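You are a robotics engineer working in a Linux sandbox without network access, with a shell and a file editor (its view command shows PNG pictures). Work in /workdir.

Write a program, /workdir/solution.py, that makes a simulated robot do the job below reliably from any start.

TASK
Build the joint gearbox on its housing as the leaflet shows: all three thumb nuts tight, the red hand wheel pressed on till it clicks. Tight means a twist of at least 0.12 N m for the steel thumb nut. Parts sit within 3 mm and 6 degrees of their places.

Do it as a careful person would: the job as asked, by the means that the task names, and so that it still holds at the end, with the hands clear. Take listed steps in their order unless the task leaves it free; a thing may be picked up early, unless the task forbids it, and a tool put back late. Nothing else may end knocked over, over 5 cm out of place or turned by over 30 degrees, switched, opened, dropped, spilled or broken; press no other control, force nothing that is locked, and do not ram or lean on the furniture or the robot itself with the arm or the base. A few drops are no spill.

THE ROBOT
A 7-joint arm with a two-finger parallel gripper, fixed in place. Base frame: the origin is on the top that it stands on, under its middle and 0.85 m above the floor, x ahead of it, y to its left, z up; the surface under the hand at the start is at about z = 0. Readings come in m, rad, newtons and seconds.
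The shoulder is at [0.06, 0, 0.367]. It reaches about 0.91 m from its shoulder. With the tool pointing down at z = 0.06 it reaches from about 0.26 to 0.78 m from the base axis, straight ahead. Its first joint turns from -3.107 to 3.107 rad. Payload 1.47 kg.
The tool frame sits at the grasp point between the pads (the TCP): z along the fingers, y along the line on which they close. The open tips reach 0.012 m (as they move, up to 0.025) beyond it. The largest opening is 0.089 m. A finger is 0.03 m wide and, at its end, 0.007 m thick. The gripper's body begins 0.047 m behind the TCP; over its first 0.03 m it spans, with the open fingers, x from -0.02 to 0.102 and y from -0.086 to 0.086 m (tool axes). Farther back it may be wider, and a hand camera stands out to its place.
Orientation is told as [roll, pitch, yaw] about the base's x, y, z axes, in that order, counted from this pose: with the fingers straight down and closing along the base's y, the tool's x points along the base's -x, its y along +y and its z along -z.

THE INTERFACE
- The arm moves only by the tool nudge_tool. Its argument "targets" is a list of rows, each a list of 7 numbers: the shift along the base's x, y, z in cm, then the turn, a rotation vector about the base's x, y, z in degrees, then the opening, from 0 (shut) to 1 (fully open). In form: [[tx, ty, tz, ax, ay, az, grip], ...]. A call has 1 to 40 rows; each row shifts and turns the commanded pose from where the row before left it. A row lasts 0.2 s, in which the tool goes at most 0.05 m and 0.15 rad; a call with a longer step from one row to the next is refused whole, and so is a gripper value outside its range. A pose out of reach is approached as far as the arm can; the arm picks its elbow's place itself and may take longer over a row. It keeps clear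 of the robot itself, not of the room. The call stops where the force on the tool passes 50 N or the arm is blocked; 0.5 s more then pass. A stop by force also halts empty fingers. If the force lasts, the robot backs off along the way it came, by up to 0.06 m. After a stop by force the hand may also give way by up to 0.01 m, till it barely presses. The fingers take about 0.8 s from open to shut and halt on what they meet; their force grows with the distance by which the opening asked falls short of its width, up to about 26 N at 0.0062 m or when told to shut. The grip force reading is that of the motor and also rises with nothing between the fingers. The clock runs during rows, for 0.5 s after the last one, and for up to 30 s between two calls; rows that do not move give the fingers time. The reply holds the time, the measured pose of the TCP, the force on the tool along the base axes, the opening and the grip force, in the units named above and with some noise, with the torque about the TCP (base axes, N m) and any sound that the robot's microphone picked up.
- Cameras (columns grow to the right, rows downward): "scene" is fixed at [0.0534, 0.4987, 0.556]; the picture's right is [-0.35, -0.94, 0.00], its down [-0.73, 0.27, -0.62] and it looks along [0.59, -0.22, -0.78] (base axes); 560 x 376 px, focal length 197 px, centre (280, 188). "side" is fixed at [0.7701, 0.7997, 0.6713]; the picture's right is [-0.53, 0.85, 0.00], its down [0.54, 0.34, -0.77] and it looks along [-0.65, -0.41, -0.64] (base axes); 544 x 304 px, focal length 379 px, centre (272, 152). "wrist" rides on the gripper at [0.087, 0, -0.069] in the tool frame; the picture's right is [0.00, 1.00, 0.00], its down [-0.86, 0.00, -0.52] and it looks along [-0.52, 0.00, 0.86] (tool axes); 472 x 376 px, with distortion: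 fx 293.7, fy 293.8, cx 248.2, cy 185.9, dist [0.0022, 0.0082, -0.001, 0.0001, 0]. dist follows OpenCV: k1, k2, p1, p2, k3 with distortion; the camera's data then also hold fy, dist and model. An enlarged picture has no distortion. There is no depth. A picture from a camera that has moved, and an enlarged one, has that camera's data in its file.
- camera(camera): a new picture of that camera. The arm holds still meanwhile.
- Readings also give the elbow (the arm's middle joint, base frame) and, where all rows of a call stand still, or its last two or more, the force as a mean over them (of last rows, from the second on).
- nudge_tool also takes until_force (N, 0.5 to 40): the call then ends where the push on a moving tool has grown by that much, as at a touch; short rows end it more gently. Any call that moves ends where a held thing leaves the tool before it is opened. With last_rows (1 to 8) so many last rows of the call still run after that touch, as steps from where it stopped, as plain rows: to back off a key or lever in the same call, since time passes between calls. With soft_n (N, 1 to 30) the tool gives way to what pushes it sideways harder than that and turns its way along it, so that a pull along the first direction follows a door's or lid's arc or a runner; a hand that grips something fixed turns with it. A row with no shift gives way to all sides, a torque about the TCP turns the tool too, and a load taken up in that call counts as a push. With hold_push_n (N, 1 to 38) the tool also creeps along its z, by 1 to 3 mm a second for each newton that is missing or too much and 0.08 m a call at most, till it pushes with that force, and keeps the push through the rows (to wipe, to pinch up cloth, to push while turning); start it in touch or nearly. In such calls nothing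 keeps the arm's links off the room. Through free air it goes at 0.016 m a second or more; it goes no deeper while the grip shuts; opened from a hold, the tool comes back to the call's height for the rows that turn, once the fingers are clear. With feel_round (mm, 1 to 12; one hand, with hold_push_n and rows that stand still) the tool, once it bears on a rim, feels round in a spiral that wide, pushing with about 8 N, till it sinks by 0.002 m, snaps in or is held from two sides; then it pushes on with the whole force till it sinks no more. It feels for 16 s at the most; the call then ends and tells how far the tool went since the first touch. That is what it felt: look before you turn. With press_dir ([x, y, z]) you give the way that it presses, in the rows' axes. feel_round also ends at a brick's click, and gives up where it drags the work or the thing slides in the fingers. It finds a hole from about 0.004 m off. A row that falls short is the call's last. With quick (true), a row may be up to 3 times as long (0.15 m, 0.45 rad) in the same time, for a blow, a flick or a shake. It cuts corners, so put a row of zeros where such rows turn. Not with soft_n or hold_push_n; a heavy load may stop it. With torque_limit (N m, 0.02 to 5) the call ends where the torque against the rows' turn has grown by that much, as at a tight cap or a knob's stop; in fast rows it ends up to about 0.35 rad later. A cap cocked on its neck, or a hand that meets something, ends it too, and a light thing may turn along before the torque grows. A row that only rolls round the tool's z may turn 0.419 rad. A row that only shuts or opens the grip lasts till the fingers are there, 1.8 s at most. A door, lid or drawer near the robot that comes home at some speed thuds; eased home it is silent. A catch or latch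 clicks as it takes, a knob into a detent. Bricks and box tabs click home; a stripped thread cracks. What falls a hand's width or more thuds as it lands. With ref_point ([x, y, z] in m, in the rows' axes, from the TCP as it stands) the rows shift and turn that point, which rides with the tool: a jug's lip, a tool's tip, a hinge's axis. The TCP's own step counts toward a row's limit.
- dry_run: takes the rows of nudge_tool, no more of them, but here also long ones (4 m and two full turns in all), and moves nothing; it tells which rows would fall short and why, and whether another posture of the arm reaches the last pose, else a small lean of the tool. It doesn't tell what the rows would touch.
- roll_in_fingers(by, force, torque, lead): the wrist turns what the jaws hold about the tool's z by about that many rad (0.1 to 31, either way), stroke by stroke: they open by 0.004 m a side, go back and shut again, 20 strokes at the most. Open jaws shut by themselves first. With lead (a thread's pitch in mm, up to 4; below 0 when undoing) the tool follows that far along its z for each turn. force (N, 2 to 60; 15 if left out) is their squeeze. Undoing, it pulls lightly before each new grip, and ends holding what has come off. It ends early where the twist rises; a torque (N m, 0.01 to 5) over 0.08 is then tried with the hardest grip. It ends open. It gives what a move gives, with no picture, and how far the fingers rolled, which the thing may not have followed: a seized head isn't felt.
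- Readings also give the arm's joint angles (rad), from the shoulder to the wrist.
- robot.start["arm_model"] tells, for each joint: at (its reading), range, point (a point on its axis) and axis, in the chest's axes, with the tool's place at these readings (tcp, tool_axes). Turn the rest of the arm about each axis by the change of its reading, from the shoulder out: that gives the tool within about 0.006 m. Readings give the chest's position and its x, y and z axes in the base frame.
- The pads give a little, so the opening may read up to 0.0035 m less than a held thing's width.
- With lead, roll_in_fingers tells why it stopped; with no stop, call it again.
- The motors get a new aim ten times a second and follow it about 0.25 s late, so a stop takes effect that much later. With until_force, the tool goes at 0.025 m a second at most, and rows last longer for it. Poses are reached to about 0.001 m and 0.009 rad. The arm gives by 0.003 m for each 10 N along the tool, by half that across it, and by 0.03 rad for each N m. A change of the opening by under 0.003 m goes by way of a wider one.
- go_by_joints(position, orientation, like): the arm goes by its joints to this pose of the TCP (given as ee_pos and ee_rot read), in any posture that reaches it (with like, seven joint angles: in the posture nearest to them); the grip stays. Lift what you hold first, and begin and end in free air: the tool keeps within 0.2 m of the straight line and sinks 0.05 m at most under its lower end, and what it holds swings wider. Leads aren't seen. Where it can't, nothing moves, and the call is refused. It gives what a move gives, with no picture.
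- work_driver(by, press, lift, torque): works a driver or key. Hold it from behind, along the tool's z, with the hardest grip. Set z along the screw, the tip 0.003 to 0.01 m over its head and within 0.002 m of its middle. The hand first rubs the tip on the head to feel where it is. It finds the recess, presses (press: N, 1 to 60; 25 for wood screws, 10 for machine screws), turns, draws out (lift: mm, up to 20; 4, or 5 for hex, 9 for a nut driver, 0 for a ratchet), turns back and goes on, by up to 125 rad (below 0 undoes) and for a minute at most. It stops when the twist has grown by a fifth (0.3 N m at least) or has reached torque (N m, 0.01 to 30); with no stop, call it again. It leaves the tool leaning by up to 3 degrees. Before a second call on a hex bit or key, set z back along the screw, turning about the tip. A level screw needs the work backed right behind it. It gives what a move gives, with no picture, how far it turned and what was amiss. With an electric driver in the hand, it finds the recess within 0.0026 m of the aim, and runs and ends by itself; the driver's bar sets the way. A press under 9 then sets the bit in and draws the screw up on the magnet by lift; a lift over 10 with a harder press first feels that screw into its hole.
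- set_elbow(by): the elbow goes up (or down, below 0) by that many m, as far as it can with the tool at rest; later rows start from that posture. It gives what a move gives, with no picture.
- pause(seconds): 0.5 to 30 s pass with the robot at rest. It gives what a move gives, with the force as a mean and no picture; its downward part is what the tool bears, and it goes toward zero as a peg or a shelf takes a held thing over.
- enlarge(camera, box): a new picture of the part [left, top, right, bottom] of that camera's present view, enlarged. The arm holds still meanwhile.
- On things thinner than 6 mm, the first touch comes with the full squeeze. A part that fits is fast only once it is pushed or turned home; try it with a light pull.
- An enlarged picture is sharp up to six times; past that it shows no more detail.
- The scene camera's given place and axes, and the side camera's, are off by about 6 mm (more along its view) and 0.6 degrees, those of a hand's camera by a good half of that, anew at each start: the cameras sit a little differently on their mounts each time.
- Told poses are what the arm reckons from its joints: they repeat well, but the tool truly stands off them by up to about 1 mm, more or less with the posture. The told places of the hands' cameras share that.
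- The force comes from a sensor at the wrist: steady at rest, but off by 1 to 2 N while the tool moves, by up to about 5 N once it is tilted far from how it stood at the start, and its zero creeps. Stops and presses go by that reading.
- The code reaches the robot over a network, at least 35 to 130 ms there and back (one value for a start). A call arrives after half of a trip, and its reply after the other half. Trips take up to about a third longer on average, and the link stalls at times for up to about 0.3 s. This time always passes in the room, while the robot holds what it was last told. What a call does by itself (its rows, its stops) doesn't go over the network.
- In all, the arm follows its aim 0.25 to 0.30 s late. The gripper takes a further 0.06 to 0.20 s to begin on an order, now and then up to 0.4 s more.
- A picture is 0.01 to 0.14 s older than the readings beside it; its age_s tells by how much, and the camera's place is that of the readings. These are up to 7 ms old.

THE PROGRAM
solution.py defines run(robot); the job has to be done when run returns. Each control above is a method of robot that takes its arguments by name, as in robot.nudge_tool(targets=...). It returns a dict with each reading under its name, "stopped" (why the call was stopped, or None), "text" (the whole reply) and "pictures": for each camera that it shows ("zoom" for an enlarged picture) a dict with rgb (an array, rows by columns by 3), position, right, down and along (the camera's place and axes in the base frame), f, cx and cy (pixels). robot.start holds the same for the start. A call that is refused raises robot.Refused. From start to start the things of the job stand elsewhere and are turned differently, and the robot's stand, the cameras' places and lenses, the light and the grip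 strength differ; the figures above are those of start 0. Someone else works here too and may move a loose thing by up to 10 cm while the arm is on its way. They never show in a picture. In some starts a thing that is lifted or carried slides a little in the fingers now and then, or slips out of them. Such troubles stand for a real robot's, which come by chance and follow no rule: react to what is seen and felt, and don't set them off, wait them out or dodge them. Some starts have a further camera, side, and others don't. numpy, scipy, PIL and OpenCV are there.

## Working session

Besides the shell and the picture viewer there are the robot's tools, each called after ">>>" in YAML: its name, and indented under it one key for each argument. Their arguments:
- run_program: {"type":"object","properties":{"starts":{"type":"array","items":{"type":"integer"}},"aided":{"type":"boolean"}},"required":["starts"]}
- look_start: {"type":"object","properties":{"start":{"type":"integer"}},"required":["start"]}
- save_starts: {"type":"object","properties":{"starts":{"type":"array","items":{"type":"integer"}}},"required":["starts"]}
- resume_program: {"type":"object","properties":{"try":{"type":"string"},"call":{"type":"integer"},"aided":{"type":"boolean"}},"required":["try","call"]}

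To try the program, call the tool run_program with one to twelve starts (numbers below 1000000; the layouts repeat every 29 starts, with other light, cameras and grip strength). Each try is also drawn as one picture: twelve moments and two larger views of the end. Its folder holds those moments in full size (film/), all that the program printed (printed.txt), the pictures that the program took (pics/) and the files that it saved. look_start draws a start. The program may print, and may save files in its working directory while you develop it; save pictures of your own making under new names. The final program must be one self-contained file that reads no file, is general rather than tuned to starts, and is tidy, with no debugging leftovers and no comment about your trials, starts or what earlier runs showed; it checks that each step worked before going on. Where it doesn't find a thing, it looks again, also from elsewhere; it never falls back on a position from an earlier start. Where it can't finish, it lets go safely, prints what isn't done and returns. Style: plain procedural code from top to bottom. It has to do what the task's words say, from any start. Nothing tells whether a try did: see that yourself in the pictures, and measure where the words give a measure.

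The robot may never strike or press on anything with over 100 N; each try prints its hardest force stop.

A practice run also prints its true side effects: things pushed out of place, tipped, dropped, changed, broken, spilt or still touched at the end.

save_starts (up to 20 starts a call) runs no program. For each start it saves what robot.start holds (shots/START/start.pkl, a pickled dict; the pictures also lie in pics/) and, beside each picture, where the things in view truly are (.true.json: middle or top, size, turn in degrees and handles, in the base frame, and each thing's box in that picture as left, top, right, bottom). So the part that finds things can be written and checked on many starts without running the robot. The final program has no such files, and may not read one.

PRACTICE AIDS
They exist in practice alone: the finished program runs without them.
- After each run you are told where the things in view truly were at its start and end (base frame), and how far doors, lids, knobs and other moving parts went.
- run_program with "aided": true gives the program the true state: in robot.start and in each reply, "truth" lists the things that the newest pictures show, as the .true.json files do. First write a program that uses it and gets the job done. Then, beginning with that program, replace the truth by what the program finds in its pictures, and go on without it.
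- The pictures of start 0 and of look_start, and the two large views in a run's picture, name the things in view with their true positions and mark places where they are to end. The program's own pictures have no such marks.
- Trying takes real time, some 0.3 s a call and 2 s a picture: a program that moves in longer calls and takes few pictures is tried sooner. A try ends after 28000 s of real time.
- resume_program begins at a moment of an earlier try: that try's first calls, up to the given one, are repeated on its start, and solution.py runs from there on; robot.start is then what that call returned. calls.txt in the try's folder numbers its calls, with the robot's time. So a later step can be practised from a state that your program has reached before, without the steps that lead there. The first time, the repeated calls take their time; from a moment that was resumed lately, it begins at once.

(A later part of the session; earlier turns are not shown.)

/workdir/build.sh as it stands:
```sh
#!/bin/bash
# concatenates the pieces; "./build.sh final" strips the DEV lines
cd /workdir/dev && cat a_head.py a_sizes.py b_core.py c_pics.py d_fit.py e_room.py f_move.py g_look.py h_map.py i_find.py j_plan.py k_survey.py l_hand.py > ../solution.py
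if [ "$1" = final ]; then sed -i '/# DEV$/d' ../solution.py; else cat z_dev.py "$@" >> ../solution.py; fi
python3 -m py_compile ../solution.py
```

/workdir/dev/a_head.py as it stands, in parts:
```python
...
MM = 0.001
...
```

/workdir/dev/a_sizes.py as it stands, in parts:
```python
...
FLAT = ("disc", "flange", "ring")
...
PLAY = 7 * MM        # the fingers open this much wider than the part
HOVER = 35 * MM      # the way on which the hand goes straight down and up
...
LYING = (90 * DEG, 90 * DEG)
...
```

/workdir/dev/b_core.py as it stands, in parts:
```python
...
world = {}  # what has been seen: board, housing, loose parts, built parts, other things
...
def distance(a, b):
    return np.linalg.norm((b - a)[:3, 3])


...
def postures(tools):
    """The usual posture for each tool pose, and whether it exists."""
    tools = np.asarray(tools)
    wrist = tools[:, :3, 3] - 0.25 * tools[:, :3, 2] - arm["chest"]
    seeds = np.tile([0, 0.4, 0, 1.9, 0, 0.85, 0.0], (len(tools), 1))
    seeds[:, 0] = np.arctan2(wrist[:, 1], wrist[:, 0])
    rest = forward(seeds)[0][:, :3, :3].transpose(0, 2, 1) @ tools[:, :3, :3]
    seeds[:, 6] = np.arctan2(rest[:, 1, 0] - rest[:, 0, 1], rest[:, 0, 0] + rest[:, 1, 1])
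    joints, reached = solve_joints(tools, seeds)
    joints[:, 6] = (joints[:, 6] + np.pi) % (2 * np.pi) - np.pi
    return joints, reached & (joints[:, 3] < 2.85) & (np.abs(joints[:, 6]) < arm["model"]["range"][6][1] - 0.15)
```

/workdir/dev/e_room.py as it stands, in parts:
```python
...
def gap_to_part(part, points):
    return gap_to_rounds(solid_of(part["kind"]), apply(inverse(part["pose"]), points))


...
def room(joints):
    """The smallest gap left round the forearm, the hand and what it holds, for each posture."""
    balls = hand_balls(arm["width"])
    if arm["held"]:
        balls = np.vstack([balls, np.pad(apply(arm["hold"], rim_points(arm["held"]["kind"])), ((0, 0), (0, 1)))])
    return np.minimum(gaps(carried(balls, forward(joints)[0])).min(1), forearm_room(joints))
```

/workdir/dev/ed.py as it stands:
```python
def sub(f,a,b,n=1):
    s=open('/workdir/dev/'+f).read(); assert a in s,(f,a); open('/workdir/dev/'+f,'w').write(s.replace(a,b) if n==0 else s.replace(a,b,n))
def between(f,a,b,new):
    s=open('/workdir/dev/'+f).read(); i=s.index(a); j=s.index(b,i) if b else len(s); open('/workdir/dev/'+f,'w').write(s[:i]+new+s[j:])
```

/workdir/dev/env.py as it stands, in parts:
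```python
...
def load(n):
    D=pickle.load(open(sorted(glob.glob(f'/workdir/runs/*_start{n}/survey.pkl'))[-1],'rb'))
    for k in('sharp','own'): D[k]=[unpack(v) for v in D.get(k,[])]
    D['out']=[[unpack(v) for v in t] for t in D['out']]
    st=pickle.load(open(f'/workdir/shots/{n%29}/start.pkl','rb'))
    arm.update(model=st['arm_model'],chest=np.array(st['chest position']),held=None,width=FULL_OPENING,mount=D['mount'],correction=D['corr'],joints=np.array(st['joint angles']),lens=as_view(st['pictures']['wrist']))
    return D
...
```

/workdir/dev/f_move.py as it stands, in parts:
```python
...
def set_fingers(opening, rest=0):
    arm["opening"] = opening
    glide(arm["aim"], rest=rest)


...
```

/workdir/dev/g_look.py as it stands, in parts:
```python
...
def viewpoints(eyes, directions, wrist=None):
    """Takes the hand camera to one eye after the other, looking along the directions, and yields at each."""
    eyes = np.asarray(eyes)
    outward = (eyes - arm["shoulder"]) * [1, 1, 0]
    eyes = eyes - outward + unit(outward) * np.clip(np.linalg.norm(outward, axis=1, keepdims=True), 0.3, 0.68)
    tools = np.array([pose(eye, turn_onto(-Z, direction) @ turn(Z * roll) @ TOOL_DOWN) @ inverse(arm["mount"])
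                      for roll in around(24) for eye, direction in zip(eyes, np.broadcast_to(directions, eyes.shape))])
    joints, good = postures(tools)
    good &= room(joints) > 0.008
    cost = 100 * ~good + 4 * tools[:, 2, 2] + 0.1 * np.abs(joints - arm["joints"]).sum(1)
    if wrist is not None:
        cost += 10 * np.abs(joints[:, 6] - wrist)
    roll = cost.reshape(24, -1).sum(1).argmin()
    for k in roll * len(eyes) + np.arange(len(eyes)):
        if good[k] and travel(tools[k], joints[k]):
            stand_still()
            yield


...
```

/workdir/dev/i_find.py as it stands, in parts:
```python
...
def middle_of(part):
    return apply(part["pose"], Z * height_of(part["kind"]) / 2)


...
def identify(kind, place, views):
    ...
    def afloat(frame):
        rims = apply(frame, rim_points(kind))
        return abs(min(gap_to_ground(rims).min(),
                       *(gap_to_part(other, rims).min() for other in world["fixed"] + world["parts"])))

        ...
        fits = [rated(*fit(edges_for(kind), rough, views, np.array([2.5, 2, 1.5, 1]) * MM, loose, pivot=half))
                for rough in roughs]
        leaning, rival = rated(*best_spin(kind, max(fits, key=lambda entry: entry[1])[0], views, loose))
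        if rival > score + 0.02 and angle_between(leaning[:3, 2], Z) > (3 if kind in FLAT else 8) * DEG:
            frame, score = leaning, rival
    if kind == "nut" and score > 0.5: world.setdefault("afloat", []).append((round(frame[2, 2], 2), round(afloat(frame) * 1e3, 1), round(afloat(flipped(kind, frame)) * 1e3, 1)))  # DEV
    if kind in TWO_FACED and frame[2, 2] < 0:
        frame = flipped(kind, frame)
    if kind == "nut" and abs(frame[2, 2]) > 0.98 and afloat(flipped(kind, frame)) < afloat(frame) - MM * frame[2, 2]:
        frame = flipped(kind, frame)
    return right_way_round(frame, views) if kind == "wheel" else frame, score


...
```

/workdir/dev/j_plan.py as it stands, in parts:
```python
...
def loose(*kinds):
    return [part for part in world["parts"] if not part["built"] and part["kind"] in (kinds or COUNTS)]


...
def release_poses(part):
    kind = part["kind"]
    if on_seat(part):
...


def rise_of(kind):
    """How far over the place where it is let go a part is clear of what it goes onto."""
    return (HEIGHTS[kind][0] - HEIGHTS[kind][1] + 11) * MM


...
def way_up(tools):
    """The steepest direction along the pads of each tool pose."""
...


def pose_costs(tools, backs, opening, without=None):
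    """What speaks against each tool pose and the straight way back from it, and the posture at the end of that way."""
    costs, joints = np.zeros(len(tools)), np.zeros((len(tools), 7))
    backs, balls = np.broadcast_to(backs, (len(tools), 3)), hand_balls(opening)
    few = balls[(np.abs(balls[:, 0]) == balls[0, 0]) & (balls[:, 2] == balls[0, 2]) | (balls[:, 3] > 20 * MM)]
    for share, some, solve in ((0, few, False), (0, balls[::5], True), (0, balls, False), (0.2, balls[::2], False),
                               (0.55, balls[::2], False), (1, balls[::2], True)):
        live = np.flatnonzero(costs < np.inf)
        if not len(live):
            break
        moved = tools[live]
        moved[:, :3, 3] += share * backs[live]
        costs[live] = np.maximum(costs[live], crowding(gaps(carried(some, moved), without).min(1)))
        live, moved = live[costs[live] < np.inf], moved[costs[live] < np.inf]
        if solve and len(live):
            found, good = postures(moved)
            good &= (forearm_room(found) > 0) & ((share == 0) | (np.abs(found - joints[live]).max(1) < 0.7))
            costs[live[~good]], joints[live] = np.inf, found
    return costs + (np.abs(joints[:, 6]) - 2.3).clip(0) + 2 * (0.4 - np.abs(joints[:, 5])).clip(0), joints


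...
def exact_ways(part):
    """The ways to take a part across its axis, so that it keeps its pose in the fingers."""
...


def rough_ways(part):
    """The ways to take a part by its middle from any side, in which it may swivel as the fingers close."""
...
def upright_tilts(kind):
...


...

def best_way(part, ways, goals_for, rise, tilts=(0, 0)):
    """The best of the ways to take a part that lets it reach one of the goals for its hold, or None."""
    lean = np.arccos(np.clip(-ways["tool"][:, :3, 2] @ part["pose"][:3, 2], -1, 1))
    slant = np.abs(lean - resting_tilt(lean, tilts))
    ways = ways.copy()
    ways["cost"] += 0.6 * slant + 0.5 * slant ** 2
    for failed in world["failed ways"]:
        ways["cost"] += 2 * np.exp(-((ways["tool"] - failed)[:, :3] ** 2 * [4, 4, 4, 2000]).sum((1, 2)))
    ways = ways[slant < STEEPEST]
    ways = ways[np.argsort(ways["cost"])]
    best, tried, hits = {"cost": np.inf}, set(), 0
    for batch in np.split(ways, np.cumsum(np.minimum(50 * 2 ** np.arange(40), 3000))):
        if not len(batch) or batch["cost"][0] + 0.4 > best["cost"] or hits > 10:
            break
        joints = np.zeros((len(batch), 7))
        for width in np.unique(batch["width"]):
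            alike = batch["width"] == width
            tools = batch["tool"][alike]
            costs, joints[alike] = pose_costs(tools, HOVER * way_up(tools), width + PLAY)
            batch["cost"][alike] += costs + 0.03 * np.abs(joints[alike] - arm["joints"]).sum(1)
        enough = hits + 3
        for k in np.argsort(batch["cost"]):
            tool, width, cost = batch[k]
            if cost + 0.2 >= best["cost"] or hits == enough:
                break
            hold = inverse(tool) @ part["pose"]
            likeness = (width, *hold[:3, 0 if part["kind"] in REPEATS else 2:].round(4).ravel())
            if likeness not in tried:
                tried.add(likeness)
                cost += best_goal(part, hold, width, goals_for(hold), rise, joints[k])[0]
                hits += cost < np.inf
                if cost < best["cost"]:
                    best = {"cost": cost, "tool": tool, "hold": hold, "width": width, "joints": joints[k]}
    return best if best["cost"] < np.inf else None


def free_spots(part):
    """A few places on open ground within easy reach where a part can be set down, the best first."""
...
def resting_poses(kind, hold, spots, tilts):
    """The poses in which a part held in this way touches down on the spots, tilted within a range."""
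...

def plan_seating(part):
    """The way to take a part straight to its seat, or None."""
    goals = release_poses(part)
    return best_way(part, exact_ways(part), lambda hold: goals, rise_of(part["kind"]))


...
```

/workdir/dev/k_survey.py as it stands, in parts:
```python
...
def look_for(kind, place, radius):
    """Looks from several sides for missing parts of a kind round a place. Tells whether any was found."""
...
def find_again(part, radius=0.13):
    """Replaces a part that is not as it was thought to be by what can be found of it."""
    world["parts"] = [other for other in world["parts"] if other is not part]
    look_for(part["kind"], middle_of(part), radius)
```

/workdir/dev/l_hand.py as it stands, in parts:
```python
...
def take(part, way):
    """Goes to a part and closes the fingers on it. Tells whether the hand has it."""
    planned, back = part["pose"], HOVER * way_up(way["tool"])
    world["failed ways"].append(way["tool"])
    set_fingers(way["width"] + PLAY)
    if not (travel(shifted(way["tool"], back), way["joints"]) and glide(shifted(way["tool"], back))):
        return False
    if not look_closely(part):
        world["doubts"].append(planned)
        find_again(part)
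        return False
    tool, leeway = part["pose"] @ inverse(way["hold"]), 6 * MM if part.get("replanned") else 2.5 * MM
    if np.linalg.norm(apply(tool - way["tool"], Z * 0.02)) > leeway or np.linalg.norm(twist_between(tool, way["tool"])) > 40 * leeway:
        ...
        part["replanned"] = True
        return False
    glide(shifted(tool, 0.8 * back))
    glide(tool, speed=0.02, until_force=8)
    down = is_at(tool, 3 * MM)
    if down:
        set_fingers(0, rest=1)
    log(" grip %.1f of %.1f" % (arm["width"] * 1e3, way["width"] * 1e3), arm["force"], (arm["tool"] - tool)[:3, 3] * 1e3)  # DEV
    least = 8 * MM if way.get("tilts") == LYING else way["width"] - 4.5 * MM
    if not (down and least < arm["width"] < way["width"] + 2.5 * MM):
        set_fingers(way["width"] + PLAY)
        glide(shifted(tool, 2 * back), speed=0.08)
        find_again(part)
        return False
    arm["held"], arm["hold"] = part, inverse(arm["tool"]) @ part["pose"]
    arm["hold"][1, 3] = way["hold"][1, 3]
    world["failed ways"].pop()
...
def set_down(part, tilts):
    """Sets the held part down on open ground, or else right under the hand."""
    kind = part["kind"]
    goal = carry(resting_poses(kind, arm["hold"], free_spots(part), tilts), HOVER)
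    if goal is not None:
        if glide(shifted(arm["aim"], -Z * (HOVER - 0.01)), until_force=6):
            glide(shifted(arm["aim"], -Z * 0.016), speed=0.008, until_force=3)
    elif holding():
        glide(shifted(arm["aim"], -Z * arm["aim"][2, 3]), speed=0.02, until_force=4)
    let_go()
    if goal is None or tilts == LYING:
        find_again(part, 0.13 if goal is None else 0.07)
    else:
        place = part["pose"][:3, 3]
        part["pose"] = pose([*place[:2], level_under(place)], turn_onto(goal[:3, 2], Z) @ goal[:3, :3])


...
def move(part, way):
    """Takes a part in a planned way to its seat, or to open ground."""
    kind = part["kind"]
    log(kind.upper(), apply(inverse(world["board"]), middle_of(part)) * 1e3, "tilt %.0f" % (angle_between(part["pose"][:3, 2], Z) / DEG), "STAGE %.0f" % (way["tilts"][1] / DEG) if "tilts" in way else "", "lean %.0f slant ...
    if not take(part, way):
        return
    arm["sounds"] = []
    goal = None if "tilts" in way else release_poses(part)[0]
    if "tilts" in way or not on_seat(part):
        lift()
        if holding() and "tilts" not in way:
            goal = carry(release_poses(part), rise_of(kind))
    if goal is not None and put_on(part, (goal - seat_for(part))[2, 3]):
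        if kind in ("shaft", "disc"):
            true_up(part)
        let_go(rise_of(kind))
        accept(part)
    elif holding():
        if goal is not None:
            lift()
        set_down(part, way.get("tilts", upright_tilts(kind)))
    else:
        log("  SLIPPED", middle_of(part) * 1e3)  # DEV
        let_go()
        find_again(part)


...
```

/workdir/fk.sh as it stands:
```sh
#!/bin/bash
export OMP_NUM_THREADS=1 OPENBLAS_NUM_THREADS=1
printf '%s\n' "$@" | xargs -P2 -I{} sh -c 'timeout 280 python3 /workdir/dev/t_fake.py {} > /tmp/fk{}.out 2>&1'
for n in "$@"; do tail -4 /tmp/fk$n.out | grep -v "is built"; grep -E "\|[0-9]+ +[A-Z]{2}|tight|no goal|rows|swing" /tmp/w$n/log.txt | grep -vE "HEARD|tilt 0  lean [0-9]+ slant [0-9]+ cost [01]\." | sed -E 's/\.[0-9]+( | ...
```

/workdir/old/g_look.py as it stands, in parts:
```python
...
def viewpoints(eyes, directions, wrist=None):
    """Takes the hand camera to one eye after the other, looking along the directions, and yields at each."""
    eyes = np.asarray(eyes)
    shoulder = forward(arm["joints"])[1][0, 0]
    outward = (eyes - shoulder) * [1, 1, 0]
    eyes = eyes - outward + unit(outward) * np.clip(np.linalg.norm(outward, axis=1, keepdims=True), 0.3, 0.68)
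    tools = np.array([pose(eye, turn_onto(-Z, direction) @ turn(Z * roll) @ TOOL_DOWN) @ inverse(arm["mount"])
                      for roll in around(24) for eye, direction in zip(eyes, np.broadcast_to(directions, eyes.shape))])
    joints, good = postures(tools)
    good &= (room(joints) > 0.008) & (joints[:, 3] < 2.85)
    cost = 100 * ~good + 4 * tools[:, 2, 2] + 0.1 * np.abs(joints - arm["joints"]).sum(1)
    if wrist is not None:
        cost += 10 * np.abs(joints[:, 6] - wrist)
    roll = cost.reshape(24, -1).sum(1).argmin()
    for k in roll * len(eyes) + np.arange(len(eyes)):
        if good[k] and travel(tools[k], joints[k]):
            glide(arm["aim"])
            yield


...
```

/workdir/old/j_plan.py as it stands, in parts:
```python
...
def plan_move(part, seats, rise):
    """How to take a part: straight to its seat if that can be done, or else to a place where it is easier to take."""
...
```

```bash
cd /workdir && cat > /tmp/e5.py <<'EOF'
exec(open('/workdir/dev/ed.py').read())
sub('b_core.py','(joints[:, 3] < 2.85)','(joints[:, 3] < 2.98)')
sub('g_look.py','good &= room(joints) > 0.008','good &= (room(joints) > 0.008) & (joints[:, 3] < 2.85)')
sub('j_plan.py','''    return costs + (np.abs(joints[:, 6]) - 2.3).clip(0) + 2 * (0.4 - np.abs(joints[:, 5])).clip(0), joints''','''    awkward = [np.abs(joints[:, 6]) - 2.3, 2 * (0.4 - np.abs(joints[:, 5])), 8 * (joints[:, 3] - 2.85)]
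    return costs + np.clip(awkward, 0, None).sum(0), joints''')
sub('j_plan.py','def best_way(part, ways, goals_for, rise, tilts=(0, 0)):','def best_way(part, ways, play, goals_for, rise, tilts=(0, 0)):')
sub('j_plan.py','HOVER * way_up(tools), width + PLAY)','HOVER * way_up(tools), width + play)')
sub('j_plan.py','''"width": width, "joints": joints[k]}
    return best if best["cost"] < np.inf else None''','''"width": width, "joints": joints[k],
                            "opening": width + max(play, 3 * MM)}
    return best''')
sub('j_plan.py','lets it reach one of the goals for its hold, or None."""','lets it reach one of the goals for its hold; its cost may be endless."""')
between('j_plan.py','def plan_seating(part):',None,'''def plan_move(part, plays, seating=True):
    """The best way to take a part to its seat or, at a surcharge, to open ground, upright or on its side; or None."""
    kind, ways, best = part["kind"], exact_ways(part), {"cost": np.inf}
    detour = 3 + 4 * part.get("detours", 0)
    options = [(0, None)] * seating + [(detour, upright_tilts(kind))] + [(detour + 1.5, LYING)] * (kind not in FLAT)
    for tighter, play in enumerate(plays):
        for surcharge, tilts in options:
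            surcharge += 2 * tighter
            if best["cost"] < surcharge + 1:
                break
            if tilts is None:
                goals = release_poses(part)
                way = best_way(part, ways, play, lambda hold: goals, rise_of(kind))
            else:
                spots = free_spots(part)
                more = np.concatenate([ways, rough_ways(part)]) if tilts == LYING and kind != "shaft" else ways
                way = best_way(part, more, play, lambda hold: resting_poses(kind, hold, spots, tilts), HOVER, tilts)
            if way["cost"] + surcharge < best["cost"]:
                best = {**way, "cost": way["cost"] + surcharge, "tilts": tilts}
    return best if best["cost"] < np.inf else None


def plan_next(kind):
    """The part to take next for a step, and the way to take it: one of its kind, or else one that is in their way."""
    parts = sorted(loose(kind), key=lambda part: distance(part["pose"], world["housing"]) - 0.1 * part["pose"][2, 2])
    middles = np.array([middle_of(part) for part in parts])
    others = [other for other in loose() if other["kind"] != kind and gap_to_part(other, middles).min() < 0.04]
    for plays in ([PLAY, PLAY / 2], [0.8 * MM]):
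        for part in parts + others:
            way = plan_move(part, plays, part["kind"] == kind)
            if way:
                return part, way
    return None, None
''')
sub('l_hand.py','set_fingers(way["width"] + PLAY)','set_fingers(way["opening"])',0)
sub('l_hand.py','way.get("tilts") == LYING','way["tilts"] == LYING')
sub('l_hand.py','"tilts" not in way','not way["tilts"]',0)
sub('l_hand.py','"tilts" in way','way["tilts"]',0)
sub('l_hand.py','way.get("tilts", upright_tilts(kind))','way["tilts"] or upright_tilts(kind)')
sub('l_hand.py','''    if goal is None or tilts == LYING:
''','''    part["detours"] = part.get("detours", 0) + 1
    if goal is None or tilts == LYING:
''')
sub('k_survey.py','''    look_for(part["kind"], middle_of(part), radius)
''','''    if look_for(part["kind"], middle_of(part), radius):
        world["parts"][-1]["detours"] = part.get("detours", 0)
''')
EOF
python3 /tmp/e5.py && ./build.sh && ./fk.sh 0 4 16 21 22 8; export OMP_NUM_THREADS=1 OPENBLAS_NUM_THREADS=1;  (timeout 400 python3 dev/t_fake.py 1 full | tail -5) & (timeout 400 python3 dev/t_find.py 16 0 10 | cut -c1-900; python3 -c "
import pickle
for n in (16,0,10): print([tuple(map(float,a)) for a in pickle.load(open(f'/tmp/world{n}.pkl','rb'))['afloat']])"); wait
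```

```text
0 calls 452 pics 104 sim 619 cpu 16
339|13 NUT [ 52 327 10] tilt 90 STAGE 90 lean 112 slant 22 cost 7.5
354|14 FIND AGAIN
354|14 NUT [-100. 130. 28] tilt 90 lean 23 slant 67 cost 2.0
422|16 WHEEL [-139 -44 17] tilt 40 lean 0 slant 40 cost 0.7
4 calls 464 pics 105 sim 640 cpu 18
1|2 SHAFT [158 142 7 ] tilt 91 STAGE 90 lean 90 slant 1 cost 5.0
15|2 FIND AGAIN
15|3 SHAFT [ 70. 210. 25] tilt 90 lean 60 slant 30 cost 3.4
152|8 ROLLER [-138 123 7] tilt 84 lean 22 slant 62 cost 2.5
227|12 ROLLER [-87 323 7] tilt 89 STAGE 90 lean 82 slant 7 cost 5.9
241|12 FIND AGAIN
241|13 ROLLER [ 90. 210. 24] tilt 90 lean 30 slant 60 cost 3.8
16 calls 453 pics 104 sim 621 cpu 21
21|3 BEARING [-181 -131 6. ] tilt 0 lean 38 slant 37 cost 2.0
192|12 ROLLER [-139 176 7] tilt 89 lean 22 slant 67 cost 3.3
406|19 WHEEL [149 51 16] tilt 90 STAGE 90 lean 90 slant 0 cost 4.6
421|19 FIND AGAIN
421|20 WHEEL [ 80. 190. 34] tilt 90 lean 45 slant 45 cost 1.9
21 calls 455 pics 104 sim 618 cpu 16
41|2 DISC [-161 -92 20] tilt 13 lean 0 slant 13 cost 0.8
175|7 ROLLER [132 337 10. ] tilt 0 lean 30 slant 30 cost 2.7
194|8 ROLLER [140 231 7] tilt 89 STAGE 90 lean 98 slant 8 cost 5.8
209|9 FIND AGAIN
209|10 ROLLER [-100. 130. 24] tilt 90 lean 68 slant 23 cost 4.2
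229|11 ROLLER [-66 343 7] tilt 90 lean 38 slant 52 cost 3.4
22 calls 465 pics 105 sim 642 cpu 25
21|2 BEARING [-134 63 16] tilt 51 lean 0 slant 51 cost 1.4
212|16 NUT [126 335. 7. ] tilt 0 STAGE 22 lean 22 slant 22 cost 11.1
226|20 ROLLER [ 98 333 7] tilt 89 STAGE 90 lean 103 slant 15 cost 15.0
240|20 FIND AGAIN
240|21 ROLLER [-100. 130. 24] tilt 90 lean 22 slant 67 cost 3.3
8 calls 476 pics 105 sim 668 cpu 33
2|2 tight way -1 1
22|7 BEARING [141 23 15] tilt 90 STAGE 90 lean 90 slant 0 cost 4.9
38|7 FIND AGAIN
38|14 BEARING [ 80. 190. 33] tilt 90 lean 22 slant 68 cost 4.7
138|18 ROLLER [-139 68 7] tilt 87 lean 22 slant 64 cost 2.8
215|23 ROLLER [141 198 6 ] tilt 90 STAGE 90 lean 90 slant 0 cost 5.9
229|24 FIND AGAIN
229|26 ROLLER [-100. 130. 24] tilt 90 lean 68 slant 23 cost 4.3
379|30 NUT [-160 292 10] tilt 90 lean 38 slant 53 cost 2.1
The gearbox is built.
1 calls 634 pics 218 sim 725 cpu 38
16 28s  disc  0.91 ;  flange  0.92 ;  ring  0.95 ;  wheel  [0.89 t90 z17 ?] ;  shaft  0.87 ;  roller  0.89 0.88 0.83 0.85 0.89 0.86 0.90 0.82 0.84 ;  nut  0.85 [0.83 t0 z6 ?] 0.83 ;  bearing  0.85 (0.33);
0 41s  disc  0.78 ;  flange  0.91 ;  ring  0.89 ;  wheel  [0.91 t40 z17 ?] ;  shaft  0.81 ;  roller  0.80 0.76 0.81 0.85 0.89 0.86 0.85 0.77 0.88 ;  nut  0.79 0.82 [0.77 t0 z23 ?] ;  bearing  0.94 (0.37);
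10 47s  disc  0.78 ;  flange  0.84 ;  ring  0.89 ;  wheel  [0.87 t42 z17 ?] ;  shaft  0.82 ;  roller  0.83 0.80 0.79 0.84 0.75 0.83 0.80 0.75 0.85 (0.13);  nut  0.77 0.76 [0.79 t89 z11 ?] ;  bearing  0.93 (0.28);
[(1.0, 1.7, 2.3), (1.0, 1.1, 2.9), (1.0, 0.5, 3.5)]
[(1.0, 1.8, 2.2), (-0.0, 1.8, 1.8), (1.0, 1.8, 2.2)]
[(1.0, 0.0, 4.0), (1.0, 1.0, 3.0), (0.02, 0.1, 0.1)]
```

```bash
cd /workdir && python3 - <<'EOF'
exec(open('/workdir/dev/ed.py').read())
sub('i_find.py','afloat(frame) - MM * frame[2, 2]','afloat(frame) - 2.4 * MM * frame[2, 2]')
EOF
./build.sh && ./fk.sh 3; df -h /workdir | tail -1; du -sh runs/009_start15
```

```text
3 calls 441 pics 103 sim 603 cpu 16
21|3 BEARING [135 -28 16 ] tilt 50 lean 52 slant 3 cost 2.5
/dev/vda        252G  2.7G   79G   4% /
108M	runs/009_start15
```

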